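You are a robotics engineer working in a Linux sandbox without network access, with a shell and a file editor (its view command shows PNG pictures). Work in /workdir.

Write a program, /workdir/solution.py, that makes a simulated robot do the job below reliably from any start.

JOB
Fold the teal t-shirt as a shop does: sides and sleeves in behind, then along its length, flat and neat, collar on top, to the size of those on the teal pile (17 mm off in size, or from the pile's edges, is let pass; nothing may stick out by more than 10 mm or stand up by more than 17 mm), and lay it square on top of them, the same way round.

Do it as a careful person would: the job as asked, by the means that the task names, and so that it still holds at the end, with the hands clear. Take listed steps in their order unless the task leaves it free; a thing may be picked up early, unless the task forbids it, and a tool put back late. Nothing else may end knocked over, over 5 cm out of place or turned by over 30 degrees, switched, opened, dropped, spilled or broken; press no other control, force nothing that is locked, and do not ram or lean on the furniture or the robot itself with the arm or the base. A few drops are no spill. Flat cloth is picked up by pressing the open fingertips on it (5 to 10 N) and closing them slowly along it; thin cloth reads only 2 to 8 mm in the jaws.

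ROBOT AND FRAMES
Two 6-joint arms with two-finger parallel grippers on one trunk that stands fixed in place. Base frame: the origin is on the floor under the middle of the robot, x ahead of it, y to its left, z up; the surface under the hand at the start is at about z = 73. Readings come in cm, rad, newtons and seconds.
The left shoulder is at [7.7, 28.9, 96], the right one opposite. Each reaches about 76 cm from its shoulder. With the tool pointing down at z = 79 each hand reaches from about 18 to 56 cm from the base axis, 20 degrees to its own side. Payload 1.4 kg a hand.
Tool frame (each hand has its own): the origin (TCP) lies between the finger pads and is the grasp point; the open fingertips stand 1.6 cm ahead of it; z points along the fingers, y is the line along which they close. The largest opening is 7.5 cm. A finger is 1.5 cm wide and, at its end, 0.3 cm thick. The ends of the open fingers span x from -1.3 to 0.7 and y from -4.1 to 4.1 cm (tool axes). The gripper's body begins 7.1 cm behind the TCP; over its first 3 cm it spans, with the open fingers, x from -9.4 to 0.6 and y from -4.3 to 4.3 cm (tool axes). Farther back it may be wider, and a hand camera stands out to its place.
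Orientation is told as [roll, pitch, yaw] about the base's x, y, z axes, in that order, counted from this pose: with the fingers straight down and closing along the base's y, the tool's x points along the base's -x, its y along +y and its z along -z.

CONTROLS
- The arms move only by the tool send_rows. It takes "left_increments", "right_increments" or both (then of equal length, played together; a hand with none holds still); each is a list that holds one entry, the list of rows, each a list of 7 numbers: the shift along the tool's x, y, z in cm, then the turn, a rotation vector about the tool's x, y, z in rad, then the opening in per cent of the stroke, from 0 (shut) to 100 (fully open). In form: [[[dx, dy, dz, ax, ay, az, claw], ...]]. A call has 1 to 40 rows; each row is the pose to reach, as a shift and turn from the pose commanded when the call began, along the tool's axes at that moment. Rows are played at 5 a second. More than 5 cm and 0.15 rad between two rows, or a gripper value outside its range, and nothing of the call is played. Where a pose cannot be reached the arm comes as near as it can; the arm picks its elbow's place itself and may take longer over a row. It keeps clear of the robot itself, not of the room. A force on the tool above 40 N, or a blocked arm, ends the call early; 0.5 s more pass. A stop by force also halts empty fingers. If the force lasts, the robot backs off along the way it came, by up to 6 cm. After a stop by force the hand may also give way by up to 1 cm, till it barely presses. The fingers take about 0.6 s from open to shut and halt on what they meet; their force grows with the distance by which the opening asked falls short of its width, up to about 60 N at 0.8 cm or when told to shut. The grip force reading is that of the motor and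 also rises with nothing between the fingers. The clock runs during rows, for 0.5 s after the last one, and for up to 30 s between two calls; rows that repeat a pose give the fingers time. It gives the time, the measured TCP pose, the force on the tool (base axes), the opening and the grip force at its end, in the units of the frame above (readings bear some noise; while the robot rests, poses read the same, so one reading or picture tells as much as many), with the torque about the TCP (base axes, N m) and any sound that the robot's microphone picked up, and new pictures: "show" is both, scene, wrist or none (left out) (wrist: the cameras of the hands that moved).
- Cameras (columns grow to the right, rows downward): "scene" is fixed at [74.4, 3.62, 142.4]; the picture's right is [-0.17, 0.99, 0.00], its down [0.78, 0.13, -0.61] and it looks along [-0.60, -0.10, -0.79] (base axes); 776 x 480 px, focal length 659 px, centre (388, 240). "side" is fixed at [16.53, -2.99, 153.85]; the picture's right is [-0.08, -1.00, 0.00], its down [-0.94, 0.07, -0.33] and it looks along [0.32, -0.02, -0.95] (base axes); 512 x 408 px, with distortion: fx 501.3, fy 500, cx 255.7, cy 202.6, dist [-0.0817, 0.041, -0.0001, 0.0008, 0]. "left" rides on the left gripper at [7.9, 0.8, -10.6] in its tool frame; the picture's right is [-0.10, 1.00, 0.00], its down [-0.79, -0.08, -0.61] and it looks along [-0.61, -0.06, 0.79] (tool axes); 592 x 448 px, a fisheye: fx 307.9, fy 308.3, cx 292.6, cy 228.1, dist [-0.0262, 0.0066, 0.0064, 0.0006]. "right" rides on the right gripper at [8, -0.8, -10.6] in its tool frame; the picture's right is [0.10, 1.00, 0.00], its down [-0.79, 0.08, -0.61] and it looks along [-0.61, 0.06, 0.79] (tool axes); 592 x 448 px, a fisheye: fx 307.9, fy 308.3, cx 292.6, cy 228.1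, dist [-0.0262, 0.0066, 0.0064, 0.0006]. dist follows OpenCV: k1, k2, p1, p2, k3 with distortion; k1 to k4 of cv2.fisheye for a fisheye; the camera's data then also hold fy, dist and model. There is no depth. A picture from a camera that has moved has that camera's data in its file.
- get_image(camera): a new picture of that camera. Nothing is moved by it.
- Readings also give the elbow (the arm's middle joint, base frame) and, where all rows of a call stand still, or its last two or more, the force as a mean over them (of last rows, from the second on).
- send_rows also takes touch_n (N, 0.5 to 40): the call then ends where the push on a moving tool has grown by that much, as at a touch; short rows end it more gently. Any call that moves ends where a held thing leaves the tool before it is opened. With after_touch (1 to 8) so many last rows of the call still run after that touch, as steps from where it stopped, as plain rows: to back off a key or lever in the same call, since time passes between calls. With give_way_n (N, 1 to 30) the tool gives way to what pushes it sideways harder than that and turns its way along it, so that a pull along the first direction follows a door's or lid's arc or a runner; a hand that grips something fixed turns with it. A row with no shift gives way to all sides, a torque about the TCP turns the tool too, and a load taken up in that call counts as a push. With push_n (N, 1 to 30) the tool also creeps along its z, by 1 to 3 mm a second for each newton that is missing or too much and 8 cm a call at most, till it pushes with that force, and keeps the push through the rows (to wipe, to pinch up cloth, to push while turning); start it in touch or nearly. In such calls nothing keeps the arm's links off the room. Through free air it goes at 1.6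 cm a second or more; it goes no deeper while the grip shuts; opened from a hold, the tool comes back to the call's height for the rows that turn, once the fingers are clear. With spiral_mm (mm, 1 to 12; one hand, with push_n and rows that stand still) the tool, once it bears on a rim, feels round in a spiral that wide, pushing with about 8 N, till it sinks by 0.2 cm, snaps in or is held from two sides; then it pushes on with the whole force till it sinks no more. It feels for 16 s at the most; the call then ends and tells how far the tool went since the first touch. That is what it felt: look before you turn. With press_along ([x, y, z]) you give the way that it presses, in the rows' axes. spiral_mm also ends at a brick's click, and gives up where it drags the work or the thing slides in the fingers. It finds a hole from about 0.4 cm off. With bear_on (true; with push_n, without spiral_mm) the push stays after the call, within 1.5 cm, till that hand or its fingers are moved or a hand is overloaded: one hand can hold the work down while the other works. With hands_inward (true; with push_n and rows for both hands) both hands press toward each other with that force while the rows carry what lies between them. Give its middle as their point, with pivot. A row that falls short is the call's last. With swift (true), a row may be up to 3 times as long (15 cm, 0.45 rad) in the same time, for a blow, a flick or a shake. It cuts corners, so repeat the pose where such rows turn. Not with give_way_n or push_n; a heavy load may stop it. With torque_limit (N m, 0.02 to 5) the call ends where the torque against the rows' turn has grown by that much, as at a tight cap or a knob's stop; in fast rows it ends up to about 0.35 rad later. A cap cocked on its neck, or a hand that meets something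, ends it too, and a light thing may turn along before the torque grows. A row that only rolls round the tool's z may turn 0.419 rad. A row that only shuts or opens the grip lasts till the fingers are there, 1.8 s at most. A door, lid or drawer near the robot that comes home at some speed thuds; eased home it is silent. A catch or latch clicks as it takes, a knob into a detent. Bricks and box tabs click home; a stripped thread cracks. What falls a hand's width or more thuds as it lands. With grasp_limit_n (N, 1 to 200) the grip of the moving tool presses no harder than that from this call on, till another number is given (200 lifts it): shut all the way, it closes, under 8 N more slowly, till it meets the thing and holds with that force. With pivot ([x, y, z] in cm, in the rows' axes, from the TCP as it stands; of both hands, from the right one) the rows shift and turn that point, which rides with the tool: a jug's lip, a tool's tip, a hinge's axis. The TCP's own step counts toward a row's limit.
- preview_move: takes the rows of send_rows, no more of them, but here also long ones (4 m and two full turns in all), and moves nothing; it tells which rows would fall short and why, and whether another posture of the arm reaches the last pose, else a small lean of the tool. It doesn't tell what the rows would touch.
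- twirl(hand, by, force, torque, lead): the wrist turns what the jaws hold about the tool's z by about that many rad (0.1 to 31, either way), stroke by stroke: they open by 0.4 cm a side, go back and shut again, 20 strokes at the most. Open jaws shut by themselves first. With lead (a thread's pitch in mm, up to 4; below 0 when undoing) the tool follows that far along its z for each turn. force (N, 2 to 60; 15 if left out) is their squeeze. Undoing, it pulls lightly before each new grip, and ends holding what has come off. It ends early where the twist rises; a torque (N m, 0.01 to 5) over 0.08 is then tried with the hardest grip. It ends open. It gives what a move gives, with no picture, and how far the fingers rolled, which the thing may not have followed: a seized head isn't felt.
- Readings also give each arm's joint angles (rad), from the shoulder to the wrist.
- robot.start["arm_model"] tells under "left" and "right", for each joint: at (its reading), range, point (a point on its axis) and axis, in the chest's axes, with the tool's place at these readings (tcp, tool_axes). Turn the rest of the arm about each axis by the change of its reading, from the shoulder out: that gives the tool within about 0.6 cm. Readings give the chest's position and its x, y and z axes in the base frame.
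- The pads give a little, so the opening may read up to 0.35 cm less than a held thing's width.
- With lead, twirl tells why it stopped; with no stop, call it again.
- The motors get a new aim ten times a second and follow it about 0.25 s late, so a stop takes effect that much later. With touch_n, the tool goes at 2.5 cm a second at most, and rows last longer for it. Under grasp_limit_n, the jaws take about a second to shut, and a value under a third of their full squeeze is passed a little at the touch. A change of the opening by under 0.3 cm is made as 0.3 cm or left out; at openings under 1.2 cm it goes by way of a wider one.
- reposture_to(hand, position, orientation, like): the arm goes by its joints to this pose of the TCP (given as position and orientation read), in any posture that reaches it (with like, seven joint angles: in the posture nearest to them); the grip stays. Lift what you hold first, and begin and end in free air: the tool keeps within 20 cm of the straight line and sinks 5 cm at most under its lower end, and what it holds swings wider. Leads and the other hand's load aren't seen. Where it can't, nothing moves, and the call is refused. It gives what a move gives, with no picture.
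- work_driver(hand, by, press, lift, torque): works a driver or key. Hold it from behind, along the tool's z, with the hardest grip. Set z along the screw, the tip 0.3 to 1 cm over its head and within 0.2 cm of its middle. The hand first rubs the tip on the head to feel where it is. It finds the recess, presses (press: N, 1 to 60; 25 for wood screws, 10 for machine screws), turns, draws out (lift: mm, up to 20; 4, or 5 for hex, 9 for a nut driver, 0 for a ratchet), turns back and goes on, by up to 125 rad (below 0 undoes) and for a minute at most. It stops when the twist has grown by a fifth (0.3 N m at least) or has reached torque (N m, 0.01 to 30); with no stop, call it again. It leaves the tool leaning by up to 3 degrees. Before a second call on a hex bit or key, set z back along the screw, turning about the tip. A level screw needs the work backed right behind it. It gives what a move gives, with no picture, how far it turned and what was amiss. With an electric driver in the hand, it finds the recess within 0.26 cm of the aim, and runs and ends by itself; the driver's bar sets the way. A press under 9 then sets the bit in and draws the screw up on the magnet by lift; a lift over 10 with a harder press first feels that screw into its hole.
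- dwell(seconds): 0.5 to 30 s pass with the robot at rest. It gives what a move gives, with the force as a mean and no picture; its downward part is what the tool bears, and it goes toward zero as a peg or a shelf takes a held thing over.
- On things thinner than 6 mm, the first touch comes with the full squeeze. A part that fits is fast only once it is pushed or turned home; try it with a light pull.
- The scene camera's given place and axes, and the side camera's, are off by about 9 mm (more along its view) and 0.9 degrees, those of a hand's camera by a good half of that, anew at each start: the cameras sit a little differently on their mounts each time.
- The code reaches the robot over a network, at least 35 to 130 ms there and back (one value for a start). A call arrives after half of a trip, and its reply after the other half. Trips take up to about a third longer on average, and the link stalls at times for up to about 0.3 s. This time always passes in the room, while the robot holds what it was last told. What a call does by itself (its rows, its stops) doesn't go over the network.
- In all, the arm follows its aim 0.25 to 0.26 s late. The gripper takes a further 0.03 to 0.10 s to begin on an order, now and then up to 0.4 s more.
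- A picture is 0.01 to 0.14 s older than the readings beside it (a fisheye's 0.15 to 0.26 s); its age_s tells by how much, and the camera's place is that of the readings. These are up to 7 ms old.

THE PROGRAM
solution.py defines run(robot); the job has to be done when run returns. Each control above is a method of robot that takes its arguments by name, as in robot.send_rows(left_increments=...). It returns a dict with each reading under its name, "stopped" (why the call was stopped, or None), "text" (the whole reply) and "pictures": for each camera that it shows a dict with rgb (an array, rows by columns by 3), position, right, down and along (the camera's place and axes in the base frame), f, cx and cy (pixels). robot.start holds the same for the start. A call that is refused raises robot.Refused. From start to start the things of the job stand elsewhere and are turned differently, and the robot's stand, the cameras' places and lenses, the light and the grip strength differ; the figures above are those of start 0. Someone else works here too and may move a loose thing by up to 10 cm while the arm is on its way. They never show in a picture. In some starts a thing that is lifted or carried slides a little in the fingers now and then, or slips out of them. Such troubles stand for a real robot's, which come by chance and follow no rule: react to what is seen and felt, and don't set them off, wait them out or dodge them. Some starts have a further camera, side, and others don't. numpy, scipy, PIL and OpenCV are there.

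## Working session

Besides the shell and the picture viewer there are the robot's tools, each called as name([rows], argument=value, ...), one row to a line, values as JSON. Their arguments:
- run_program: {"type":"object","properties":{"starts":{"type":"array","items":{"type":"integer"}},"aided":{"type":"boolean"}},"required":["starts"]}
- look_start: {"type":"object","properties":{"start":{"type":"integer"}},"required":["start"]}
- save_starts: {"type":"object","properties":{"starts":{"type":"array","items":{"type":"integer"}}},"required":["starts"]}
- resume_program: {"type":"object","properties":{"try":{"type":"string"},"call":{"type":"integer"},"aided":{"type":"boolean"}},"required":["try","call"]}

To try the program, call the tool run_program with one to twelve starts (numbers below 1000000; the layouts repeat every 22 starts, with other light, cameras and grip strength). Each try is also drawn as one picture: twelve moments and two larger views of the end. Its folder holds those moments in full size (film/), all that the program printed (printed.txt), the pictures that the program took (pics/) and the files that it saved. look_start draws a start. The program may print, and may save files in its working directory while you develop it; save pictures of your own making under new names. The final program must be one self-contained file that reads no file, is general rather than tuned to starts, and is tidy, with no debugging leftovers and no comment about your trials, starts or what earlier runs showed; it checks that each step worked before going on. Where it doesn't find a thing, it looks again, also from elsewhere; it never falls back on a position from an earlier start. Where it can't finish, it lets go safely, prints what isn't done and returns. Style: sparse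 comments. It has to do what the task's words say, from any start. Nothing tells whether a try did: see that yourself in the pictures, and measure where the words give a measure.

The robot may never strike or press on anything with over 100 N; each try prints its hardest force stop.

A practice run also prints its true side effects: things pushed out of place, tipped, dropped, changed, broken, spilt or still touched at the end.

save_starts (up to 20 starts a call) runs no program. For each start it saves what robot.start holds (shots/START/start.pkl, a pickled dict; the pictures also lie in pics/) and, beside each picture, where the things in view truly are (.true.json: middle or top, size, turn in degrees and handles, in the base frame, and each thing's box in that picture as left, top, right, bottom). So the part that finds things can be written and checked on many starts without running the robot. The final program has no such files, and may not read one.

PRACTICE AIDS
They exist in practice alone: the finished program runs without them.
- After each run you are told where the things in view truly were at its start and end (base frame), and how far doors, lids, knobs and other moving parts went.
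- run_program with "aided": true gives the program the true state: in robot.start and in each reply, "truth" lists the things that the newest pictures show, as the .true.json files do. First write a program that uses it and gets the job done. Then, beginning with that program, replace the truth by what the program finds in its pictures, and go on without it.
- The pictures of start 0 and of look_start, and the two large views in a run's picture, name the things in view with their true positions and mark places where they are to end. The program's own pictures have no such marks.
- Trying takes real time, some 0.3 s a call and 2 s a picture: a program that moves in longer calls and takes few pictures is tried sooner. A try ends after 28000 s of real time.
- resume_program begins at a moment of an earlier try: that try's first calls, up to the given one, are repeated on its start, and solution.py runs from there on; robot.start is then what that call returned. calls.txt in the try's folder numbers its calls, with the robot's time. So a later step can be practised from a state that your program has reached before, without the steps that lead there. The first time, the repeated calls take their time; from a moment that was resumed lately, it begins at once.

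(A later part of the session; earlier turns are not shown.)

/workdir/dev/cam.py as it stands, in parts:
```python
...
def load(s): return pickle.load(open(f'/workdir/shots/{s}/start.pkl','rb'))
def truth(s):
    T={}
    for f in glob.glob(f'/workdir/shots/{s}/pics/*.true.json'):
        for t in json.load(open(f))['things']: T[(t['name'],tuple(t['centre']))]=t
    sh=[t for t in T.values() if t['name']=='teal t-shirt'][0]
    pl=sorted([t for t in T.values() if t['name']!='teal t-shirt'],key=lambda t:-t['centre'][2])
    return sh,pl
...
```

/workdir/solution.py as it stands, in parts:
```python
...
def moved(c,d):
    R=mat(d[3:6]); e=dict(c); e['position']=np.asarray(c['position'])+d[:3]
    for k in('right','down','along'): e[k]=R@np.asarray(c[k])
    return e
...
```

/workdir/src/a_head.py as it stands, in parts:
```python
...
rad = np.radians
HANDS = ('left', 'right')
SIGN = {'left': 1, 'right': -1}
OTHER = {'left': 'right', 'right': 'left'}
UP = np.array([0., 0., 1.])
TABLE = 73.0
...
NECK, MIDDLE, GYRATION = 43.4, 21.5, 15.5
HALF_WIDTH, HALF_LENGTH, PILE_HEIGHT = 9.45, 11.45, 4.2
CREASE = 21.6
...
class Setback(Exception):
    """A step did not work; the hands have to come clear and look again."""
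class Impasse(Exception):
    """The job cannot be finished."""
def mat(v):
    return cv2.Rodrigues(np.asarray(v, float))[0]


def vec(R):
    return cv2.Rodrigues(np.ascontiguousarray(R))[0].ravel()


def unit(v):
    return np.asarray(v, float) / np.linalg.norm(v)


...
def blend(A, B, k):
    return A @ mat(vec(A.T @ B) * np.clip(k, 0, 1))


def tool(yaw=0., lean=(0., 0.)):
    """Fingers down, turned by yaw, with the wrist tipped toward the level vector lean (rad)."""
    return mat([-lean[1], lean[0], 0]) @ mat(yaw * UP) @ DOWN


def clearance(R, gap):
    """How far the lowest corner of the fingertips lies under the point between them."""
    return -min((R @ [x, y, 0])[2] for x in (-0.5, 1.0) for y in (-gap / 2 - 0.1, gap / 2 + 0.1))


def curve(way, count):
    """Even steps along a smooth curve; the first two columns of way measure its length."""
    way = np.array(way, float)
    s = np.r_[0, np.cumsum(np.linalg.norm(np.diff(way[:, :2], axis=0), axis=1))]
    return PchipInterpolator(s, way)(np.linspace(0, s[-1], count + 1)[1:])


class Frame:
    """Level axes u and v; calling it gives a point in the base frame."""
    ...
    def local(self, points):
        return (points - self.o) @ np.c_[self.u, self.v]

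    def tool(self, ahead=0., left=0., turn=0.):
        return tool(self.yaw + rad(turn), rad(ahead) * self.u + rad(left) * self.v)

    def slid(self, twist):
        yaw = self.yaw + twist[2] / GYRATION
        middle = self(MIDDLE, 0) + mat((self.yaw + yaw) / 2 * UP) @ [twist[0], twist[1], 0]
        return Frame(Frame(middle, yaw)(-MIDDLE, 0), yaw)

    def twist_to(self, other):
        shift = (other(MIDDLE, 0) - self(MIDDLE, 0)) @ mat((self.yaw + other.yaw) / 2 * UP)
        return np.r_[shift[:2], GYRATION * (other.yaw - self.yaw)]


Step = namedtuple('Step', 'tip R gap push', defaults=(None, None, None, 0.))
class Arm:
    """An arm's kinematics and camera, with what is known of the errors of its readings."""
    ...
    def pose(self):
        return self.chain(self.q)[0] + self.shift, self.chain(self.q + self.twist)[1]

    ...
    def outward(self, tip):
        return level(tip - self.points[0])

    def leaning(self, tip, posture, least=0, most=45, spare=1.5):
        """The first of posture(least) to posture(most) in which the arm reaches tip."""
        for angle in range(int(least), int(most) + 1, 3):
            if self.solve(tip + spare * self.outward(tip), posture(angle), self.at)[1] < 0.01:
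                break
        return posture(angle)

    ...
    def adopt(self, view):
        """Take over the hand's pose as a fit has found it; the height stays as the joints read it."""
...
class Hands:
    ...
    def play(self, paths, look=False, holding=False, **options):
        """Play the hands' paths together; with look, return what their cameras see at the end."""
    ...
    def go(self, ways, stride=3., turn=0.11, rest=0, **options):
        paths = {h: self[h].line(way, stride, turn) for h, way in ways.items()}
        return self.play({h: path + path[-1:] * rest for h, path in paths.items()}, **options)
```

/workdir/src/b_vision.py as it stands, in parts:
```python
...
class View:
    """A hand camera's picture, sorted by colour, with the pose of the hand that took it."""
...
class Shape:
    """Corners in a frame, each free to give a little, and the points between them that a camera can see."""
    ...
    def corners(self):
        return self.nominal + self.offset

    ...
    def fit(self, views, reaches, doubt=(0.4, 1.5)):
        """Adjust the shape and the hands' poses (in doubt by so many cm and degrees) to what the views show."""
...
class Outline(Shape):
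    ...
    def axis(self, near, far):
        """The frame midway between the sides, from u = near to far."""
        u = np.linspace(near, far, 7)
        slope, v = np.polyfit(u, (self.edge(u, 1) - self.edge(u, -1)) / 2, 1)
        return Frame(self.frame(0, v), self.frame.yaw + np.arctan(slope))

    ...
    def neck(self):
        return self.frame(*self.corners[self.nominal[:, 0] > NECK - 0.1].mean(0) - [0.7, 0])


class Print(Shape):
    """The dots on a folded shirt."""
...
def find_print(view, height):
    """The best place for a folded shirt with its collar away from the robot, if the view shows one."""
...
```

```bash
cd /workdir/src; python3 - <<'E'
s=open('b_vision.py').read()
s=s.replace("""        return self.frame(*self.corners[self.nominal[:, 0] > NECK - 0.1].mean(0) - [0.7, 0])
""","""        return self.frame(*self.offset[self.nominal[:, 0] >= NECK].mean(0) + [NECK, 0])

    def near(self, u, v):
        \"\"\"How far the outline has given next to a point.\"\"\"
        return (self.mix @ self.offset)[np.linalg.norm(self.mix @ self.nominal - [u, v], axis=1).argmin()]
""")
open('b_vision.py','w').write(s)
E
cat > c_job.py <<'E'
WORK = Frame((27.3, 0, TABLE), 0.)
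GRIP = 8
TUNE = dict(end_sleeve=1.2, end_hem=1.2, short=2.6, w=7.4, out=1.0, F=8, drift=0., a=12., t1=20, t2=45, dip=2., e=-1.2, c=0., z2=2.2)


class Job:
    def __init__(self, robot):
        self.hands = Hands(robot)
        self.home_errors = None
        self.views = []
        self.pile = None

    def go_home(self):
        ways = {}
        for h in HANDS:
            arm = self.hands[h]
            if self.home_errors:
                arm.errors = self.home_errors[h]
            tip = arm.goal.tip
            ways[h] = [Step(tip + 4 * UP - 3 * arm.outward(tip))] * int(tip[2] < TABLE + 15)
            ways[h].append(Step(np.array([35, SIGN[h] * 22, TABLE + 26]), tool(0, (-rad(4), 0)), 0.))
        return self.hands.go(ways, 4.5, 0.14, rest=2, look=True)

    def find_pile(self):
        arm = self.hands['left']
        for x, y in ((36, 42), (42, 32), (32, 54), (46, 50), (28, 36)):
            tip = np.array([x, y, TABLE + 26])
            R = arm.leaning(tip, lambda t: tool(0, -rad(t) * arm.outward(tip)), 3)
            view, = self.hands.go({'left': [Step(tip, R, 0.)]}, 4.5, rest=2, look=True)
            frame = find_print(view, PILE_HEIGHT)
            if frame:
                Print(frame).fit([view], (8, 4, 2))
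                self.pile = frame
                return
        raise Impasse('the teal pile was not found')

    def find_shirt(self):
        for _ in range(2):
            self.views = self.go_home()
            shirt = find_shirt(self.views, self.pile)
            if shirt:
                first = self.home_errors is None
                shirt.fit(self.views, (40, 30, 15, 8, 4, 3), (0.4, 3.) if first else (0.2, 0.7))
                if first:
                    for view in self.views:
                        view.arm.adopt(view)
                        view.moved = np.zeros(6)
                    self.home_errors = {h: self.hands[h].errors for h in HANDS}
                shirt.misfit = misfit(shirt, self.views, self.pile)
                return shirt
        raise Impasse('the shirt was not found')

    def aim(self, shirt, views):
        """Refine the outline and the hands' poses by close views."""
        shirt.fit(self.views + views, (30, 15, 8, 4, 3), (0.3, 1.2))
        if min(view.agreement for view in views) < 0.5:
            raise Setback('the shirt is not where it was')
        for view in views:
            view.arm.adopt(view)

    def drag(self, shirt):
        """Pull the flat shirt toward the work place by whichever edge leads."""
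        S = shirt.frame
        low = {v: max(5, (28.2 - S(0, v)[0]) / S.u[0]) for v in (-13.5, 13.5)}
        edges = {'collar': (0, (35, 17), (35, -17), (5, 5)), 'hem': (180, (3, 12), (3, -12), (10, 10)),
                 'right': (-90, (low[-13.5], -13.5), (30, -19), (35, 12)),
                 'left': (90, (30, 19), (low[13.5], 13.5), (12, 35))}
        pulls = {name: np.array([[np.cos(a), np.sin(a), ((u - MIDDLE) * np.sin(a) - v * np.cos(a)) / GYRATION]
                                 for u, v in spots for a in rad([way - 40, way + 40])]).T
                 for name, (way, *spots, _) in edges.items()}
        plans = []
        for names in [(n,) for n in edges] + [(a, b) for a in ('collar', 'hem', 'right') for b in ('right', 'left')
                                              if a != b]:
            A = np.hstack([pulls[n] for n in names])
            x, left_over = nnls(np.vstack([A, np.full(A.shape[1], 0.06)]), np.r_[S.twist_to(WORK), 0])
            twist = A[:, :4] @ x[:4]
            if np.linalg.norm(twist) > 0.5:
                plans.append((left_over + 0.7 * len(names), names[0], twist))
        _, name, twist = min(plans, key=lambda plan: plan[0])
        T, spots, rolls = S.slid(twist), dict(zip(HANDS, edges[name][1:3])), dict(zip(HANDS, edges[name][3]))
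        count = int(max(np.linalg.norm(S(*spot) - T(*spot)) for spot in spots.values()) / 1.3) + 2
        above, slide = {}, {}
        for h, spot in spots.items():
            arm = self.hands[h]
            R0, R1 = (arm.leaning(p, lambda t: tool(0, [0, SIGN[h] * rad(rolls[h]), 0] - rad(t) * arm.outward(p)))
                      for p in (S(*spot), T(*spot)))
            z = clearance(R0, 0.6) + 0.2
            above[h] = [Step(np.array([32, SIGN[h] * 12, TABLE + 12]), R0, 0.6)] * (rolls[h] > 30)
            above[h] += [Step(S(*spot, 7), R0, 0.6), Step(S(*spot, z + 1.8))]
            slide[h] = [Step(S(*spot, z + dz), R0, 0.6) for dz in (1.2, 0.6, 0)]
            taut = 0.3 * unit(T(*spot) - T(*spots[OTHER[h]]))
            for k in np.arange(count + 1) / count:
                R = blend(R0, R1, k)
                slide[h].append(Step(S.slid(k * twist)(*spot, clearance(R, 0.6) + 0.2) + k * taut, R, 0.6, 3))
        self.hands.go(above, 4)
        self.hands.play(slide)

    def pinch(self, spots, gap, push, depth=0., drift=0.):
        """Press the open fingertips on the cloth, close them along it and lift a little.

        spots gives for each hand the middle of the jaws, the direction into the cloth and the hand's posture.
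        """
        def at(h, opening, inward, z=0.):
            middle, into, R = spots[h]
            return middle + inward * gap / 2 * into + (clearance(R, opening) + depth + z) * UP

        self.hands.go({h: [Step(at(h, gap, 0, 1.2), spots[h][2]), Step(at(h, gap, 0)), Step(push=push)]
                       for h in spots}, 0.6, grasp_limit_n=GRIP)
        ks = np.linspace(0, 1, int(gap / 0.5) + 1)[1:]
        self.hands.play({h: [Step(at(h, gap * (1 - k), drift * k), spots[h][2], gap * (1 - k), push) for k in ks]
                         for h in spots}, grasp_limit_n=GRIP)
        self.hands.go({h: [Step(at(h, 0, 1, 1))] for h in spots}, 0.8, holding=True)

    def fold_side(self, shirt, own):
        """One hand takes the cuff, the other the corner of the hem, and both lay the side over the back."""
        other, g, gap = OTHER[own], SIGN[own], 4.5
        nominal = {own: np.array([32.3, g * 24.7]), other: np.array([3., g * 16.65])}

        def jaws(h):
            return shirt.frame(*nominal[h] + shirt.near(*nominal[h]) + [0, g * (0.7 - gap / 2)])

        S = shirt.frame
        R = {own: self.hands[own].leaning(jaws(own), lambda t: S.tool(-t, g), 18),
             other: self.hands[other].leaning(jaws(other), lambda t: S.tool(0, g, -8 * g) @ mat([0, -rad(t), 0]),
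                                              0, 15, 1)}
        self.aim(shirt, self.hands.go({
            own: [Step(jaws(own) + 6 * UP, R[own], gap), Step(jaws(own) + 2.7 * UP)],
            other: [Step(S(5, -g * 6, 14), S.tool(0, -g * 20), gap),
                    Step(jaws(other) - 3 * g * S.v + 5 * UP, S.tool(0, -g * 15)),
                    Step(jaws(other) + 2.7 * UP, R[other])]}, 4, rest=2, look=True))
        S = shirt.frame
        self.pinch({h: (jaws(h), -g * S.v, R[h]) for h in HANDS}, gap, 7)
        paths = {}
        for h, (u, v) in nominal.items():
            begin = g * S.local(self.hands[h].goal.tip)[1]
            end = 2 * HALF_WIDTH - (g * v + 0.7 - gap) + TUNE['end_sleeve' if h == own else 'end_hem']
            radius = (begin - end) / 2
            if h == own:
                R1 = self.hands[h].leaning(S(u, g * end, 2), lambda t: S.tool(
                    -min(t, 36), g * max(0, t - 36) + g * min(t, 36) * 0.3, -g * 12), 0, 66)
                height, land, turned = 0.55 * radius, 1.8 if shirt.stage == 'flat' else 2.3, 2.6
            else:
                R1, height, land, turned = S.tool(0, -g * 45), 2.5, 1.8, 1.3
            paths[h] = [Step(S(u, g * (end + radius * (1 + np.cos(a))),
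                               1.2 + (land - 1.2) * a / np.pi + height * np.sin(a)), blend(R[h], R1, a / turned), 0.)
                        for a in np.pi * np.arange(1, 17) / 16]
        self.hands.play(paths, holding=True)
        self.hands.go({h: [Step(gap=1.6), Step(), Step(path[-1].tip - 2.5 * g * S.v + 0.8 * UP),
                           Step(path[-1].tip - 3.5 * g * S.v + 3 * UP)] for h, path in paths.items()}, 1.5)

    def fold_length(self, shirt):
        """Lift the hem with both hands, draw the strip nearer and lay the hem down short of the neck."""
        gap, v, slide, top = 4.5, 6.5, 5.4, 17.
        S = shirt.axis(0, 42)

        def posture(h, back):
            return mat(-rad(back) * S.v) @ S.tool(0, SIGN[h] * 30, -SIGN[h] * 90)

        def jaws(h):
            return S(shirt.end(S, SIGN[h] * v) + gap / 2, SIGN[h] * v)

        self.aim(shirt, self.hands.go({h: [Step(jaws(h) + 3 * SIGN[h] * S.v + 9 * UP, posture(h, 6), gap),
                                           Step(jaws(h) + 4 * UP)] for h in HANDS}, 4, rest=2, look=True))
        S = shirt.axis(0, 42)
        S = Frame(S(S.local(shirt.neck())[0] - NECK, 0), S.yaw)
        self.pinch({h: (jaws(h), S.u, posture(h, 6)) for h in HANDS}, gap, 7, 0.2)
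        begin = np.mean([S.local(jaws(h))[0] for h in HANDS]) + gap / 2
        end, crease = NECK - TUNE['short'] - 1.45 - (gap - 1.3) - slide, 22 - slide
        way = curve([(begin, 1.5, 0), (gap - 2, 6, 0), (gap - 3.5, 11, 0.1), (gap - 1, 15, 0.2), (crease, top, 0.5),
                     ((crease + end) / 2 + 1, 0.65 * top + 1, 0.8), (end, 3.5, 1)], 26)
        last = {h: self.hands[h].leaning(S(end, SIGN[h] * v, 3.5), lambda t: posture(h, t), -9, spare=0.5)
                for h in HANDS}
        paths = {h: [Step(S(u, SIGN[h] * (v + 0.7 * min(1, 2.5 * k)), z), blend(posture(h, 6), last[h], k), 0.)
                     for u, z, k in way] for h in HANDS}
        views = self.hands.play({h: path[:15] + path[14:15] for h, path in paths.items()}, look=True, holding=True)

        expected = shirt.neck() - slide * S.u
        shirt.frame = Frame(shirt.frame.o - slide * S.u, shirt.frame.yaw)
        shirt.nominal, shirt.offset = shirt.nominal, shirt.offset
        shirt.used = (shirt.mix @ shirt.nominal)[:, 0] > 28
        shirt.fit(views, (40, 25, 12, 6, 3), (0.3, 1.2))
        off = np.zeros(3)
        if min(view.agreement for view in views) > 0.5:
            off = np.clip((shirt.neck() - expected) @ S.u, -3, 3) * S.u
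        self.hands.play({h: [step._replace(tip=step.tip + min(1, i / 7) * off) for i, step in enumerate(path[15:], 1)]
                         for h, path in paths.items()}, holding=True)
        self.hands.go({h: [Step(gap=2.), Step(), Step(S(end + 1.5, SIGN[h] * (v + 2), 5) + off),
                           Step(S(end + 1, SIGN[h] * (v + 4), 8) + off, posture(h, 15))] for h in HANDS}, 1.5)

    def survey(self):
        """Measure the pile from above, with the hand turned as it will lay the shirt down."""
        arm, P = self.hands['left'], self.pile
        views = []
        for u, v, z in ((2, 0, 21), (-4, -3, 12), (-5, 0, 5)):
            tip = P(u, v, z)
            R = arm.leaning(tip, lambda t: P.tool(-t, 0, 90), 0, 66)
            views += self.hands.go({'left': [Step(tip, R, 0.)]}, 4, 0.14, rest=2, look=True)
        frame = find_print(views[0], PILE_HEIGHT)
        dots = frame and Print(frame).fit(views, (12, 8, 4, 2), (0.3, 2.))
        if not dots or min(view.agreement for view in views) < 0.5:
            raise Setback('the pile is not where it was')
        arm.adopt(views[-1])
        self.pile, self.pile_errors = dots.frame, arm.errors
        self.hands.go({'left': [Step(arm.goal.tip + 10 * UP)]}, 4)

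    def take_packet(self, shirt):
        arm, gap = self.hands['left'], TUNE['w']
        S = shirt.axis(CREASE, 42)

        def jaws():
            return S(shirt.end(S, 0) - TUNE['out'] + gap / 2, 0)

        R = arm.leaning(jaws(), lambda t: S.tool(0, t, -90))
        views = self.hands.go({'left': [Step(jaws() + 10 * UP, R, gap), Step(jaws() + 5.5 * UP)],
                               'right': [Step(np.array([30, -36, TABLE + 22]))]}, 4, rest=2, look=True)
        self.aim(shirt, views[:1])
        S = shirt.axis(CREASE, 42)
        self.pinch({'left': (jaws(), S.u, R)}, gap, TUNE['F'], 0.3, TUNE['drift'])
        self.hands.go({'left': [Step(jaws() + 3 * S.u + 12 * UP, S.tool(-10, 10, -90)),
                                Step(jaws() + 3 * S.v + 23 * UP, S.tool(-20, 10, -90)),
                                Step(np.array([36, 18, TABLE + 28]), tool(rad(-70)))]}, 2, holding=True)

    def lay(self):
        """Turn the hanging packet round and lay it on the pile from the far edge toward the robot."""
        arm, P = self.hands['left'], self.pile
        depth = TUNE['w'] - TUNE['out']
        hang, far, near = 2 * HALF_LENGTH - depth + 1.5, TUNE['a'], depth - HALF_LENGTH + TUNE['e']
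        arm.errors = self.pile_errors
        R0 = arm.leaning(P(far, 0, hang + 2), lambda t: P.tool(-t, 0, 90), TUNE['t1'], 66)
        R1 = P.tool(-np.clip((P(near, 0)[0] - 25) * 4, -12, TUNE['t2']), 0, 90)
        self.hands.go({'left': [Step(np.array([36, 24, TABLE + 28]), tool(rad(20))),
                                Step(np.array([38, 30, TABLE + 28]), tool(P.yaw + rad(90))),
                                Step(P(far, TUNE['c'], hang + 4), R0)]}, 2, rest=3, look=True, holding=True)
        way = curve([(far, hang + 4, 0), (far - 1, hang - TUNE['dip'], 0), (far - 8, 0.62 * hang, 0.4),
                     (near + 2, 5, 0.9), (near, TUNE['z2'], 1)], 22)
        self.hands.play({'left': [Step(P(u, TUNE['c'], z), blend(R0, R1, k), 0.) for u, z, k in way]}, holding=True)
        self.hands.go({'left': [Step(gap=3.5), Step(), Step(arm.goal.tip + UP - (depth + 1) * R1[:, 2])]}, 1.5)

    def inspect(self):
        arm, P = self.hands['left'], self.pile
        self.hands.go({'left': [Step(arm.goal.tip + 8 * UP + 2 * P.u)]}, 4)

    def recover(self):
        self.hands.go({h: [Step(gap=2.5), Step(), Step(self.hands[h].goal.tip + 4 * UP)] for h in HANDS}, 1.5)

    def step(self):
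        shirt = self.find_shirt()
        if shirt.stage == 'flat':
            off = shirt.frame.o - WORK.o
            if abs(off[0]) > 1.8 or abs(off[1]) > 2 or abs(shirt.frame.yaw) > rad(3):
                self.drag(shirt)
            else:
                self.fold_side(shirt, 'left')
        elif shirt.stage == 'half':
            self.fold_side(shirt, 'right')
        elif shirt.stage == 'strip':
            self.fold_length(shirt)
        else:
            self.survey()
            self.take_packet(self.find_shirt())
            self.lay()
            self.inspect()
            return True

    def do(self):
        self.find_pile()
        setbacks = 0
        for _ in range(14):
            try:
                if self.step():
                    return
            except Setback as setback:
                setbacks += 1
                self.recover()
                if setbacks > 3:
                    raise Impasse(setback)
        raise Impasse('the shirt does not take the folds')


def run(robot):
    job = Job(robot)
    try:
        job.do()
    except (Impasse, Setback, robot.Refused) as trouble:
        print('Not done:', trouble)
E
cat > dbg.py <<'E'


# ---- development hooks ----
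import os, sys, time, pickle, traceback, copy
np.set_printoptions(precision=2, suppress=True, linewidth=200)
START = int(os.getcwd().split('start')[-1].split('_')[0]) if 'start' in os.getcwd() else 0
DBG = dict(n=0, t0=time.time(), last=None, job=None, truth={})
def log(*a):
    with open('log.txt', 'a') as f: print(*a, file=f)
def _truth(name='teal t-shirt'): return DBG['truth'].get(name)
def _caller():
    f = sys._getframe(2)
    while f and f.f_code.co_name in ('send', 'play', 'go', '_send', '_fit', '<dictcomp>', '<listcomp>'): f = f.f_back
    return f.f_code.co_name
def _note(r):
    for t in sorted(r.get('truth') or [], key=lambda t: t['centre'][2]):
        if t['name'] == 'teal t-shirt' or t['centre'][2] > 75.5: DBG['truth'][t['name']] = t
_send0 = Hands.send
def _send(self, paths, options):
    if options.get('show') and DBG.get('both'): options = dict(options, show='both')
    r = _send0(self, paths, options); DBG['n'] += 1; DBG['last'] = r; tag = _caller(); _note(r)
    log(f"#{DBG['n']} {tag} t={r['t']:.1f} real={time.time()-DBG['t0']:.0f} {r['stopped'] or ''}", ' '.join(l[:10] + l[55:] for l in r['text'].split('\n') if 'out of reach' in l))
    for h in paths:
        A = self[h]; p, R = A.pose()
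        log('   ', h[0], p, 'err', p - A.goal.tip, np.degrees(vec(R @ A.goal.R.T)).round(1), 'F', r[h + '_contact_force'], 'w', r[h + '_width'], 'g', r[h + '_grip_force'])
    for t in r.get('truth') or []:
        if t['name'] == 'teal t-shirt' and r.get('pictures'): log('    T', t.get('own_corners'), t.get('neck'), 'top', t.get('top_z'))
    J = DBG['job']
    if r.get('pictures') and J:
        pickle.dump(dict(r=dict(r), arms={h: {**A.__dict__, 'goal': tuple(A.goal)} for h, A in self.arms.items()}, tag=tag, hands=list(paths),
                         home=J.home_errors, pile=J.pile and (J.pile.o, J.pile.yaw), pile_errors=getattr(J, 'pile_errors', None), truth=DBG['truth']), open(f"c{DBG['n']:03d}.pkl", 'wb'))
    return r
Hands.send = _send
_fit0 = Shape.fit
def _fit(self, views, *a):
    t0 = time.process_time(); _fit0(self, views, *a); F = self.frame
    log('  FIT', _caller(), getattr(self, 'stage', 'print'), F.o, np.degrees(F.yaw).round(1), f'cpu {time.process_time()-t0:.2f}')
    for v in views: log('      view', v.moved[:3], np.degrees(v.moved[3:]).round(1), 'agree', round(v.agreement, 2))
    if isinstance(self, Outline):
        log('      du', self.offset[:, 0].round(1)); log('      dv', self.offset[:, 1].round(1)); t = _truth()
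        if t: log('      neck err', (self.neck() - t['neck'])[:2], 'corners', [F.local(np.array(c)).round(1).tolist() for c in t['own_corners']])
    else:
        t = _truth('folded teal t-shirt')
        if t: log('      pile true in fit', F.local(np.array(t['centre'])), round((t['yaw'] + 90 - np.degrees(F.yaw) + 180) % 360 - 180, 1))
    return self
Shape.fit = _fit
_misfit0 = misfit
def misfit(*a):
    m = _misfit0(*a); log('      misfit', m); return m
def rel():
    t, p = _truth(), _truth('folded teal t-shirt')
    if not (t and p): return
    Q = Frame((*p['centre'][:2], 77.2), rad(p['yaw'] + 90)); f = lambda x: ((np.array(x) - Q.o) @ np.c_[Q.u, Q.v, UP]).round(1).tolist()
    log('REL centre', f(t['centre']), 'corners', f(t['corners']), 'neck', f(t['neck']), 'hem', f(t['own_corners'][:2]), 'top', round(t['top_z'] - 77.2, 1))
_rec0 = Job.recover
def _rec(self): log('SETBACK', repr(sys.exc_info()[1])); _rec0(self)
Job.recover = _rec
_init0 = Job.__init__
def _init(self, robot): _init0(self, robot); DBG['job'] = self; _note(robot.start)
Job.__init__ = _init
def restore(robot, run, n):
    d = pickle.load(open(f'/workdir/runs/{run[:3]}_start{run[4:]}/c{int(n):03d}.pkl', 'rb')); J = Job.__new__(Job); H = J.hands = Hands.__new__(Hands); H.robot = robot; H.arms = {}
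    for h in HANDS:
        A = H.arms[h] = Arm.__new__(Arm); A.__dict__.update(d['arms'][h]); A.goal = Step(*A.goal)
    J.home_errors, J.pile, J.pile_errors = d['home'], d['pile'] and Frame(*d['pile']), d['pile_errors']
    J.views = [View(d['r']['pictures'][h], H[h]) for h in d['hands']]; DBG.update(n=int(n), job=J, last=d['r'], truth=d['truth']); return J
_run0 = run
def run(robot):
    try: globals().get('experiment', _run0)(robot)
    except Exception: log(traceback.format_exc()); print('error')
E
cat > x1.py <<'E'


def experiment(robot):
    J = Job(robot); J.find_pile(); J.find_shirt()
    try: J.survey()
    except Setback as e: log('SETBACK', e)
    arm, P = J.hands['left'], J.pile
    for u, v, z, turn in ((-4, 0, 14, 0), (6, 0, 10, 0), (0, 0, 8, 90), (0, -4, 12, -60)):
        tip = P(u, v, z); J.hands.go({'left': [Step(tip, arm.leaning(tip, lambda t: P.tool(-t, 0, turn), 0, 66), 0.)]}, 4, 0.14, rest=2, look=True)
    J.find_shirt()
E
cat > /workdir/mk.sh <<'E'
#!/bin/bash
cd /workdir/src; cat a_head.py b_vision.py c_job.py dbg.py "$@" > ../solution.py
E
chmod +x /workdir/mk.sh; /workdir/mk.sh x1.py
cat > /workdir/dev/t10.py <<'E'
# offline test of the new vision on run-010 pickles and the saved starts
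import sys,os,pickle,re,glob; sys.path[:0]=['/workdir','/workdir/dev']
os.makedirs('/tmp/t10',exist_ok=True); os.chdir('/tmp/t10')
from solution import *
import solution as S
from cam import load,truth
S.log=lambda *a: None
for n in range(22):
    st=load(n); t,p=truth(n); A={h:Arm(h,st) for h in HANDS}; V=[View(st['pictures'][h],A[h]) for h in HANDS]
    P=Frame((*p[0]['centre'][:2],77.2),rad(p[0]['yaw']+90)); t0=time.time()
    sh=find_shirt(V,P); t1=time.time(); sh.fit(V,(40,30,15,8,4,3),(0.4,3.)); oc=np.array(t['own_corners']); d=np.array(t['neck'])-oc[:2].mean(0); t2=time.time()
    f=find_print(V[0],4.2); t3=time.time()
    print(n,sh.stage,(sh.frame.o-oc[:2].mean(0))[:2],(sh.neck()-t['neck'])[:2],round(np.degrees(sh.frame.yaw-np.arctan2(d[1],d[0])),1),[round(v.agreement,2) for v in V],misfit(sh,V,P),[np.degrees(v.moved[3:]).round(1) for v in V],'pile',f and (P.local(f.o),round(np.degrees(f.yaw-P.yaw))),f'{t1-t0:.2f} {t2-t1:.2f} {t3-t2:.2f}')
E
python3 /workdir/dev/t10.py
```

```text
0 flat [ 0.11 -0.05] [0.09 0.24] 0.4 [np.float64(0.92), np.float64(0.96)] 65.25 [array([ 2.7, -1.8,  3.7]), array([ 0.4,  1.9, -3.6])] pile (array([-0.57, -0.5 ]), 0) 0.18 0.04 0.19
1 flat [ 0.33 -0.08] [ 0.31 -0.02] 0.1 [np.float64(0.94), np.float64(0.97)] 0.0 [array([-0.5, -0.7, -3.1]), array([ 0.7, -1.8, -1.5])] pile (array([-0.23, -0.28]), -2) 0.19 0.05 0.18
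2 flat [ 0.51 -0.19] [0.1  0.67] 1.2 [np.float64(0.92), np.float64(0.95)] 9.75 [array([ 1.5, -0.6, -0.6]), array([ 0.8,  0.2, -1.7])] pile (array([-0.9, -0.3]), 0) 0.19 0.04 0.19
3 flat [ 0.29 -0.58] [ 0.03 -0.27] 0.5 [np.float64(0.92), np.float64(0.93)] 8.75 [array([3.2, 0.5, 0.2]), array([-0.3, -3.1, -1. ])] pile (array([-0.63, -0.92]), 1) 0.21 0.05 0.19
4 flat [0.15 0.45] [0.07 0.13] -0.4 [np.float64(0.92), np.float64(0.96)] 42.25 [array([-0.4, -1.7,  0.5]), array([-2. ,  1.8, -1.6])] pile (array([-0.19, -0.25]), -3) 0.18 0.05 0.19
5 flat [ 0.31 -0.03] [0.27 0.11] 0.2 [np.float64(0.95), np.float64(0.97)] 0.25 [array([-0.7, -0.5, -0.6]), array([ 0.6, -0.2, -2.9])] pile (array([0.04, 0.14]), 2) 0.17 0.05 0.21
6 flat [-0.06  0.74] [-0.17  0.77] 0.0 [np.float64(0.93), np.float64(0.96)] 2.5 [array([ 1.4, -5.7, -2.1]), array([-4.4,  3.7, -0.5])] pile (array([-0.25,  0.77]), 0) 0.18 0.07 0.22
7 flat [0.27 0.33] [ 0.18 -0.37] -0.9 [np.float64(0.9), np.float64(0.95)] 2.5 [array([-0.7,  0.2,  2.4]), array([-2.5, -0.3,  0.2])] pile (array([ 0.29, -0.41]), -3) 0.18 0.04 0.18
8 flat [ 0.22 -0.18] [ 0.15 -0.54] -0.5 [np.float64(0.88), np.float64(0.96)] 1.0 [array([0.7, 0.8, 2. ]), array([ 0.3, -2.1,  2.8])] pile (array([ 0.06, -0.31]), 2) 0.15 0.04 0.16
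9 flat [0.29 0.6 ] [ 0.23 -0.13] -1.0 [np.float64(0.96), np.float64(0.95)] 0.0 [array([-1.3, -2.9,  0.3]), array([-2. ,  0.5, -0.9])] pile (array([0.21, 0.08]), -2) 0.16 0.04 0.17
10 flat [0.29 0.06] [ 0.19 -0.21] -0.4 [np.float64(0.93), np.float64(0.95)] 21.5 [array([-0.2, -0. ,  3.7]), array([-0.1,  1.4, -1.4])] pile (array([ 0.37, -0.81]), -2) 0.17 0.04 0.16
11 flat [ 0.49 -0.76] [0.37 0.12] 1.2 [np.float64(0.93), np.float64(0.96)] 4.0 [array([ 3.7,  0.8, -1. ]), array([ 3.2, -0.7,  0.1])] pile (array([-1.29, -0.17]), 0) 0.15 0.04 0.16
12 flat [ 0.45 -0.31] [ 0.4  -0.98] -0.9 [np.float64(0.94), np.float64(0.91)] 0.0 [array([-0.6,  1.7, -0.7]), array([ 0. , -2.9,  2.3])] pile (array([ 0.3 , -1.27]), -1) 0.15 0.04 0.18
13 flat [0.19 0.02] [ 0.17 -0.1 ] -0.2 [np.float64(0.93), np.float64(0.96)] 5.0 [array([ 1.9,  1.8, -2. ]), array([-1.6,  1.1,  2.4])] pile (array([0., 0.]), 0) 0.17 0.04 0.17
14 flat [ 0.39 -0.1 ] [0.28 0.22] 0.4 [np.float64(0.93), np.float64(0.95)] 1.5 [array([-1.3,  2. ,  3. ]), array([ 2. , -0.8, -1. ])] pile (array([-0.17, -0.22]), -2) 0.17 0.04 0.16
15 flat [0.41 0.6 ] [0.29 0.22] -0.5 [np.float64(0.91), np.float64(0.96)] 0.0 [array([ 0.5, -4.1, -0.6]), array([-1.2,  0.1,  1.6])] pile (array([0.08, 0.49]), 0) 0.16 0.04 0.16
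16 flat [0.23 0.18] [0.17 0.25] 0.1 [np.float64(0.92), np.float64(0.95)] 0.0 [array([ 1.1, -3.6, -1.7]), array([ 0.8, -1.5, -1.5])] pile (array([ 0. , -0.3]), 0) 0.17 0.04 0.17
17 flat [ 0.53 -0.46] [0.24 0.78] 1.7 [np.float64(0.92), np.float64(0.95)] 0.0 [array([-0.9,  0.9, -0.2]), array([ 2. , -1.4, -1.1])] pile (array([-0.93, -0.36]), 0) 0.16 0.04 0.19
18 flat [ 0.07 -0.18] [-0.07 -0.92] -1.0 [np.float64(0.96), np.float64(0.96)] 1.25 [array([ 0.6,  3.5, -0.6]), array([-3. , -1.5, -1.4])] pile (array([ 0.68, -0.19]), 2) 0.19 0.05 0.20
19 flat [0.15 0.67] [-0.06 -0.03] -1.0 [np.float64(0.92), np.float64(0.96)] 0.0 [array([-1.1, -2.1,  1. ]), array([-3.3,  1.5, -1.5])] pile (array([ 0.33, -0.43]), -4) 0.19 0.05 0.23
20 flat [0.28 0.12] [ 0.24 -0.49] -0.8 [np.float64(0.92), np.float64(0.96)] 3.75 [array([-0.5,  0.7, -0.3]), array([0.2, 1.5, 3.9])] pile (array([ 0.41, -0.35]), -1) 0.17 0.04 0.19
21 flat [ 0.24 -0.07] [ 0.24 -0.25] -0.2 [np.float64(0.89), np.float64(0.96)] 1.0 [array([ 0.7, -0.5,  0.1]), array([-1.6, -0.6,  1.4])] pile (array([ 0.42, -0.27]), 0) 0.20 0.05 0.20
```

```bash
cd /workdir; cat > /tmp/mf.py <<'E'
import sys,os,pickle,re,glob; sys.path[:0]=['/workdir','/workdir/dev']
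os.makedirs('/tmp/t10',exist_ok=True); os.chdir('/tmp/t10')
from solution import *
import solution as S
from cam import load,truth
S.log=lambda *a: None; ims=[]
for n in (0,4,10,2):
    st=load(n); t,p=truth(n); A={h:Arm(h,st) for h in HANDS}; V=[View(st['pictures'][h],A[h]) for h in HANDS]
    for v in V:
        im=v.picture['rgb'][...,::-1].astype(np.float32); m=np.dstack([v.teal,v.table,v.print])*255.
        ims.append((im*0.7+m*0.4).clip(0,255).astype(np.uint8)[::1,::1])
o=np.vstack([np.hstack(ims[i:i+4]) for i in (0,4)]); cv2.imwrite('/workdir/dev/m.png',cv2.resize(o,None,fx=.75,fy=.75,interpolation=cv2.INTER_AREA))
E
python3 /tmp/mf.py
```

```text
(no output)
```

View /workdir/dev/m.png

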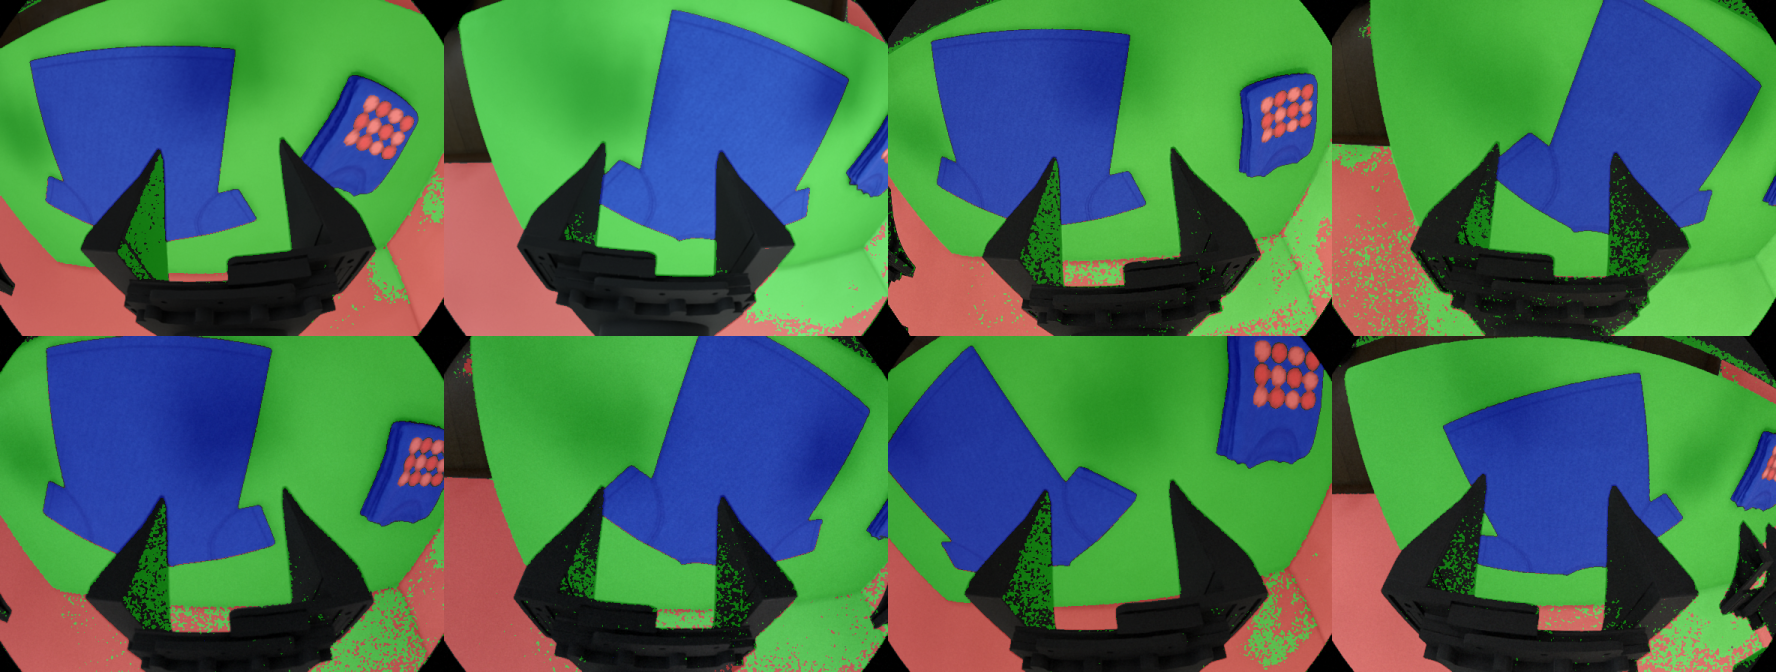

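run_program(starts=[0,3,4,6,8,9,11,12,15,16,19,21], aided=true)

```text
start 0: the program ran to its end; ended at 29 s after 11 calls; force stops 0; side effects: none; picture: runs/020_start0/film.png
truly, at the start (base frame, cm): teal t-shirt middle [48.6, -5.9, 73.2], its own corners (two of the hem, then the upper outer ends) [[23.1, -18.7, 73.2], [28.3, 14.2, 73.2], [63.9, 17.2, 73.3], [56.0, -32.6, 73.3]], the middle of its top edge [68.6, -9.1, 73.2], 100% lying open; folded teal t-shirt middle [43.7, 36.8, 76.1], turned -108.0 degrees; folded teal t-shirt middle [44.3, 35.9, 74.0], turned -111.0 degrees
truly, at the end (base frame, cm): teal t-shirt middle [48.6, -5.9, 73.2], its own corners (two of the hem, then the upper outer ends) [[23.1, -18.7, 73.2], [28.3, 14.2, 73.2], [63.9, 17.2, 73.3], [56.0, -32.6, 73.3]], the middle of its top edge [68.6, -9.1, 73.2], 100% lying open; folded teal t-shirt middle [43.7, 36.8, 76.1], turned -108.0 degrees; folded teal t-shirt middle [44.3, 35.9, 74.0], turned -111.0 degrees

start 3: the program ran to its end; ended at 29 s after 11 calls; force stops 0; side effects: none; picture: runs/020_start3/film.png
truly, at the start (base frame, cm): teal t-shirt middle [46.7, -8.5, 73.2], its own corners (two of the hem, then the upper outer ends) [[31.1, -32.4, 73.2], [19.0, -1.4, 73.2], [48.2, 19.2, 73.3], [66.5, -27.8, 73.3]], the middle of its top edge [65.6, -1.1, 73.2], 100% lying open; folded teal t-shirt middle [32.0, 32.0, 76.1], turned -82.0 degrees; folded teal t-shirt middle [33.3, 31.8, 74.0], turned -85.0 degrees
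truly, at the end (base frame, cm): teal t-shirt middle [46.7, -8.5, 73.2], its own corners (two of the hem, then the upper outer ends) [[31.1, -32.4, 73.2], [19.0, -1.4, 73.2], [48.2, 19.2, 73.3], [66.5, -27.8, 73.3]], the middle of its top edge [65.6, -1.1, 73.2], 100% lying open; folded teal t-shirt middle [32.0, 32.0, 76.1], turned -82.0 degrees; folded teal t-shirt middle [33.3, 31.8, 74.0], turned -85.0 degrees

start 4: the program ran to its end; ended at 30 s after 11 calls; force stops 0; side effects: none; picture: runs/020_start4/film.png
truly, at the start (base frame, cm): teal t-shirt middle [43.4, 9.3, 73.2], its own corners (two of the hem, then the upper outer ends) [[17.3, -2.2, 73.2], [24.2, 30.3, 73.2], [59.8, 31.6, 73.3], [49.4, -17.8, 73.3]], the middle of its top edge [63.2, 5.1, 73.2], 100% lying open; folded teal t-shirt middle [40.1, 60.3, 76.1], turned -72.0 degrees; folded teal t-shirt middle [41.4, 60.3, 74.0], turned -75.0 degrees
truly, at the end (base frame, cm): teal t-shirt middle [43.4, 9.3, 73.2], its own corners (two of the hem, then the upper outer ends) [[17.3, -2.2, 73.2], [24.2, 30.3, 73.2], [59.8, 31.6, 73.3], [49.4, -17.8, 73.3]], the middle of its top edge [63.2, 5.1, 73.2], 100% lying open

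start 6: the program ran to its end; ended at 30 s after 11 calls; force stops 0; side effects: none; picture: runs/020_start6/film.png
truly, at the start (base frame, cm): teal t-shirt middle [50.6, 0.9, 73.2], its own corners (two of the hem, then the upper outer ends) [[25.8, -13.2, 73.2], [29.3, 19.9, 73.2], [64.7, 24.8, 73.3], [59.4, -25.4, 73.3]], the middle of its top edge [70.8, -1.2, 73.2], 100% lying open; folded teal t-shirt middle [46.9, 41.3, 76.1], turned -78.0 degrees; folded teal t-shirt middle [48.3, 41.4, 74.0], turned -80.0 degrees
truly, at the end (base frame, cm): teal t-shirt middle [50.6, 0.9, 73.2], its own corners (two of the hem, then the upper outer ends) [[25.8, -13.2, 73.2], [29.3, 19.9, 73.2], [64.7, 24.8, 73.3], [59.4, -25.4, 73.3]], the middle of its top edge [70.8, -1.2, 73.2], 100% lying open; folded teal t-shirt middle [46.9, 41.3, 76.1], turned -78.0 degrees; folded teal t-shirt middle [48.3, 41.4, 74.0], turned -80.0 degrees

start 8: the program ran to its end; ended at 38 s after 15 calls; force stops 0; side effects: none; picture: runs/020_start8/film.png
truly, at the start (base frame, cm): teal t-shirt middle [47.6, -15.5, 73.2], its own corners (two of the hem, then the upper outer ends) [[24.6, -32.3, 73.2], [24.3, 1.0, 73.2], [58.9, 9.8, 73.3], [59.3, -40.6, 73.3]], the middle of its top edge [67.9, -15.4, 73.2], 100% lying open; folded teal t-shirt middle [38.9, 30.3, 76.1], turned -83.0 degrees; folded teal t-shirt middle [40.2, 30.1, 74.0], turned -85.0 degrees
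truly, at the end (base frame, cm): teal t-shirt middle [47.6, -15.5, 73.2], its own corners (two of the hem, then the upper outer ends) [[24.6, -32.3, 73.2], [24.3, 1.0, 73.2], [58.9, 9.8, 73.3], [59.3, -40.6, 73.3]], the middle of its top edge [67.9, -15.4, 73.2], 100% lying open; folded teal t-shirt middle [38.9, 30.3, 76.1], turned -83.0 degrees; folded teal t-shirt middle [40.2, 30.1, 74.0], turned -85.0 degrees

start 9: the program ran to its end; ended at 34 s after 13 calls; force stops 0; side effects: none; picture: runs/020_start9/film.png
truly, at the start (base frame, cm): teal t-shirt middle [47.3, 10.7, 73.2], its own corners (two of the hem, then the upper outer ends) [[24.4, -6.3, 73.2], [23.9, 27.0, 73.2], [58.4, 36.1, 73.3], [59.2, -14.3, 73.3]], the middle of its top edge [67.6, 11.0, 73.2], 100% lying open; folded teal t-shirt middle [30.8, 44.9, 76.1], turned -85.0 degrees; folded teal t-shirt middle [32.2, 44.5, 74.0], turned -88.0 degrees
truly, at the end (base frame, cm): teal t-shirt middle [47.3, 10.7, 73.2], its own corners (two of the hem, then the upper outer ends) [[24.4, -6.3, 73.2], [23.9, 27.0, 73.2], [58.4, 36.1, 73.3], [59.2, -14.3, 73.3]], the middle of its top edge [67.6, 11.0, 73.2], 100% lying open; folded teal t-shirt middle [30.8, 44.9, 76.1], turned -85.0 degrees; folded teal t-shirt middle [32.2, 44.5, 74.0], turned -88.0 degrees

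start 11: the program ran to its end; ended at 29 s after 11 calls; force stops 0; side effects: none; picture: runs/020_start11/film.png
truly, at the start (base frame, cm): teal t-shirt middle [51.4, -2.6, 73.2], its own corners (two of the hem, then the upper outer ends) [[30.0, -21.4, 73.2], [26.8, 11.7, 73.2], [60.4, 23.6, 73.3], [65.3, -26.7, 73.3]], the middle of its top edge [71.6, -0.7, 73.2], 100% lying open; folded teal t-shirt middle [53.2, 46.5, 76.1], turned -75.0 degrees
truly, at the end (base frame, cm): teal t-shirt middle [51.4, -2.6, 73.2], its own corners (two of the hem, then the upper outer ends) [[30.0, -21.4, 73.2], [26.8, 11.7, 73.2], [60.4, 23.6, 73.3], [65.3, -26.7, 73.3]], the middle of its top edge [71.6, -0.7, 73.2], 100% lying open; folded teal t-shirt middle [53.2, 46.5, 76.1], turned -75.0 degrees; folded teal t-shirt middle [54.5, 46.7, 74.0], turned -78.0 degrees

start 12: the program ran to its end; ended at 29 s after 11 calls; force stops 0; side effects: none; picture: runs/020_start12/film.png
truly, at the start (base frame, cm): teal t-shirt middle [53.3, 9.3, 73.2], its own corners (two of the hem, then the upper outer ends) [[29.0, -5.6, 73.2], [31.5, 27.6, 73.2], [66.7, 33.6, 73.3], [62.9, -16.8, 73.3]], the middle of its top edge [73.5, 7.7, 73.2], 100% lying open; folded teal t-shirt middle [50.8, 46.6, 76.1], turned -71.0 degrees
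truly, at the end (base frame, cm): teal t-shirt middle [53.3, 9.3, 73.2], its own corners (two of the hem, then the upper outer ends) [[29.0, -5.6, 73.2], [31.5, 27.6, 73.2], [66.7, 33.6, 73.3], [62.9, -16.8, 73.3]], the middle of its top edge [73.5, 7.7, 73.2], 100% lying open; folded teal t-shirt middle [50.8, 46.6, 76.1], turned -71.0 degrees; folded teal t-shirt middle [52.1, 46.5, 74.0], turned -73.0 degrees

start 15: the program ran to its end; ended at 29 s after 11 calls; force stops 0; side effects: none; picture: runs/020_start15/film.png
truly, at the start (base frame, cm): teal t-shirt middle [43.4, -6.4, 73.2], its own corners (two of the hem, then the upper outer ends) [[19.3, -21.6, 73.2], [21.3, 11.6, 73.2], [56.5, 18.0, 73.3], [53.3, -32.3, 73.3]], the middle of its top edge [63.7, -7.7, 73.2], 100% lying open; folded teal t-shirt middle [49.0, 42.5, 76.1], turned -81.0 degrees; folded teal t-shirt middle [50.4, 42.5, 74.0], turned -84.0 degrees
truly, at the end (base frame, cm): teal t-shirt middle [43.4, -6.4, 73.2], its own corners (two of the hem, then the upper outer ends) [[19.3, -21.6, 73.2], [21.3, 11.6, 73.2], [56.5, 18.0, 73.3], [53.3, -32.3, 73.3]], the middle of its top edge [63.7, -7.7, 73.2], 100% lying open; folded teal t-shirt middle [49.0, 42.5, 76.1], turned -81.0 degrees; folded teal t-shirt middle [50.4, 42.5, 74.0], turned -84.0 degrees

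start 16: the program ran to its end; ended at 29 s after 11 calls; force stops 0; side effects: none; picture: runs/020_start16/film.png
truly, at the start (base frame, cm): teal t-shirt middle [44.4, -4.5, 73.2], its own corners (two of the hem, then the upper outer ends) [[22.0, -22.1, 73.2], [20.6, 11.2, 73.2], [54.8, 21.2, 73.3], [56.9, -29.2, 73.3]], the middle of its top edge [64.7, -3.6, 73.2], 100% lying open; folded teal t-shirt middle [34.5, 35.8, 76.1], turned -90.0 degrees; folded teal t-shirt middle [35.6, 34.9, 74.0], turned -93.0 degrees
truly, at the end (base frame, cm): teal t-shirt middle [44.4, -4.5, 73.2], its own corners (two of the hem, then the upper outer ends) [[22.0, -22.1, 73.2], [20.6, 11.2, 73.2], [54.8, 21.2, 73.3], [56.9, -29.2, 73.3]], the middle of its top edge [64.7, -3.6, 73.2], 100% lying open; folded teal t-shirt middle [34.5, 35.8, 76.1], turned -90.0 degrees; folded teal t-shirt middle [35.6, 34.9, 74.0], turned -93.0 degrees

start 19: the program ran to its end; ended at 29 s after 11 calls; force stops 0; side effects: none; picture: runs/020_start19/film.png
truly, at the start (base frame, cm): teal t-shirt middle [43.3, -3.4, 73.2], its own corners (two of the hem, then the upper outer ends) [[17.4, -15.3, 73.2], [23.7, 17.3, 73.2], [59.4, 19.2, 73.3], [49.8, -30.4, 73.3]], the middle of its top edge [63.2, -7.3, 73.2], 100% lying open; folded teal t-shirt middle [34.0, 49.2, 76.1], turned -59.0 degrees; folded teal t-shirt middle [35.2, 48.7, 74.0], turned -62.0 degrees
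truly, at the end (base frame, cm): teal t-shirt middle [43.3, -3.4, 73.2], its own corners (two of the hem, then the upper outer ends) [[17.4, -15.3, 73.2], [23.7, 17.3, 73.2], [59.4, 19.2, 73.3], [49.8, -30.4, 73.3]], the middle of its top edge [63.2, -7.3, 73.2], 100% lying open; folded teal t-shirt middle [34.0, 49.2, 76.1], turned -59.0 degrees; folded teal t-shirt middle [35.2, 48.7, 74.0], turned -62.0 degrees

start 21: the program ran to its end; ended at 29 s after 11 calls; force stops 0; side effects: none; picture: runs/020_start21/film.png
truly, at the start (base frame, cm): teal t-shirt middle [51.2, -4.0, 73.2], its own corners (two of the hem, then the upper outer ends) [[29.2, -22.1, 73.2], [27.0, 11.2, 73.2], [61.0, 22.0, 73.3], [64.3, -28.4, 73.3]], the middle of its top edge [71.4, -2.7, 73.2], 100% lying open; folded teal t-shirt middle [45.2, 46.9, 76.1], turned -111.0 degrees; folded teal t-shirt middle [45.8, 46.2, 74.0], turned -113.0 degrees
truly, at the end (base frame, cm): teal t-shirt middle [51.2, -4.0, 73.2], its own corners (two of the hem, then the upper outer ends) [[29.2, -22.1, 73.2], [27.0, 11.2, 73.2], [61.0, 22.0, 73.3], [64.3, -28.4, 73.3]], the middle of its top edge [71.4, -2.7, 73.2], 100% lying open; folded teal t-shirt middle [45.2, 46.9, 76.1], turned -111.0 degrees; folded teal t-shirt middle [45.8, 46.2, 74.0], turned -113.0 degrees
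```

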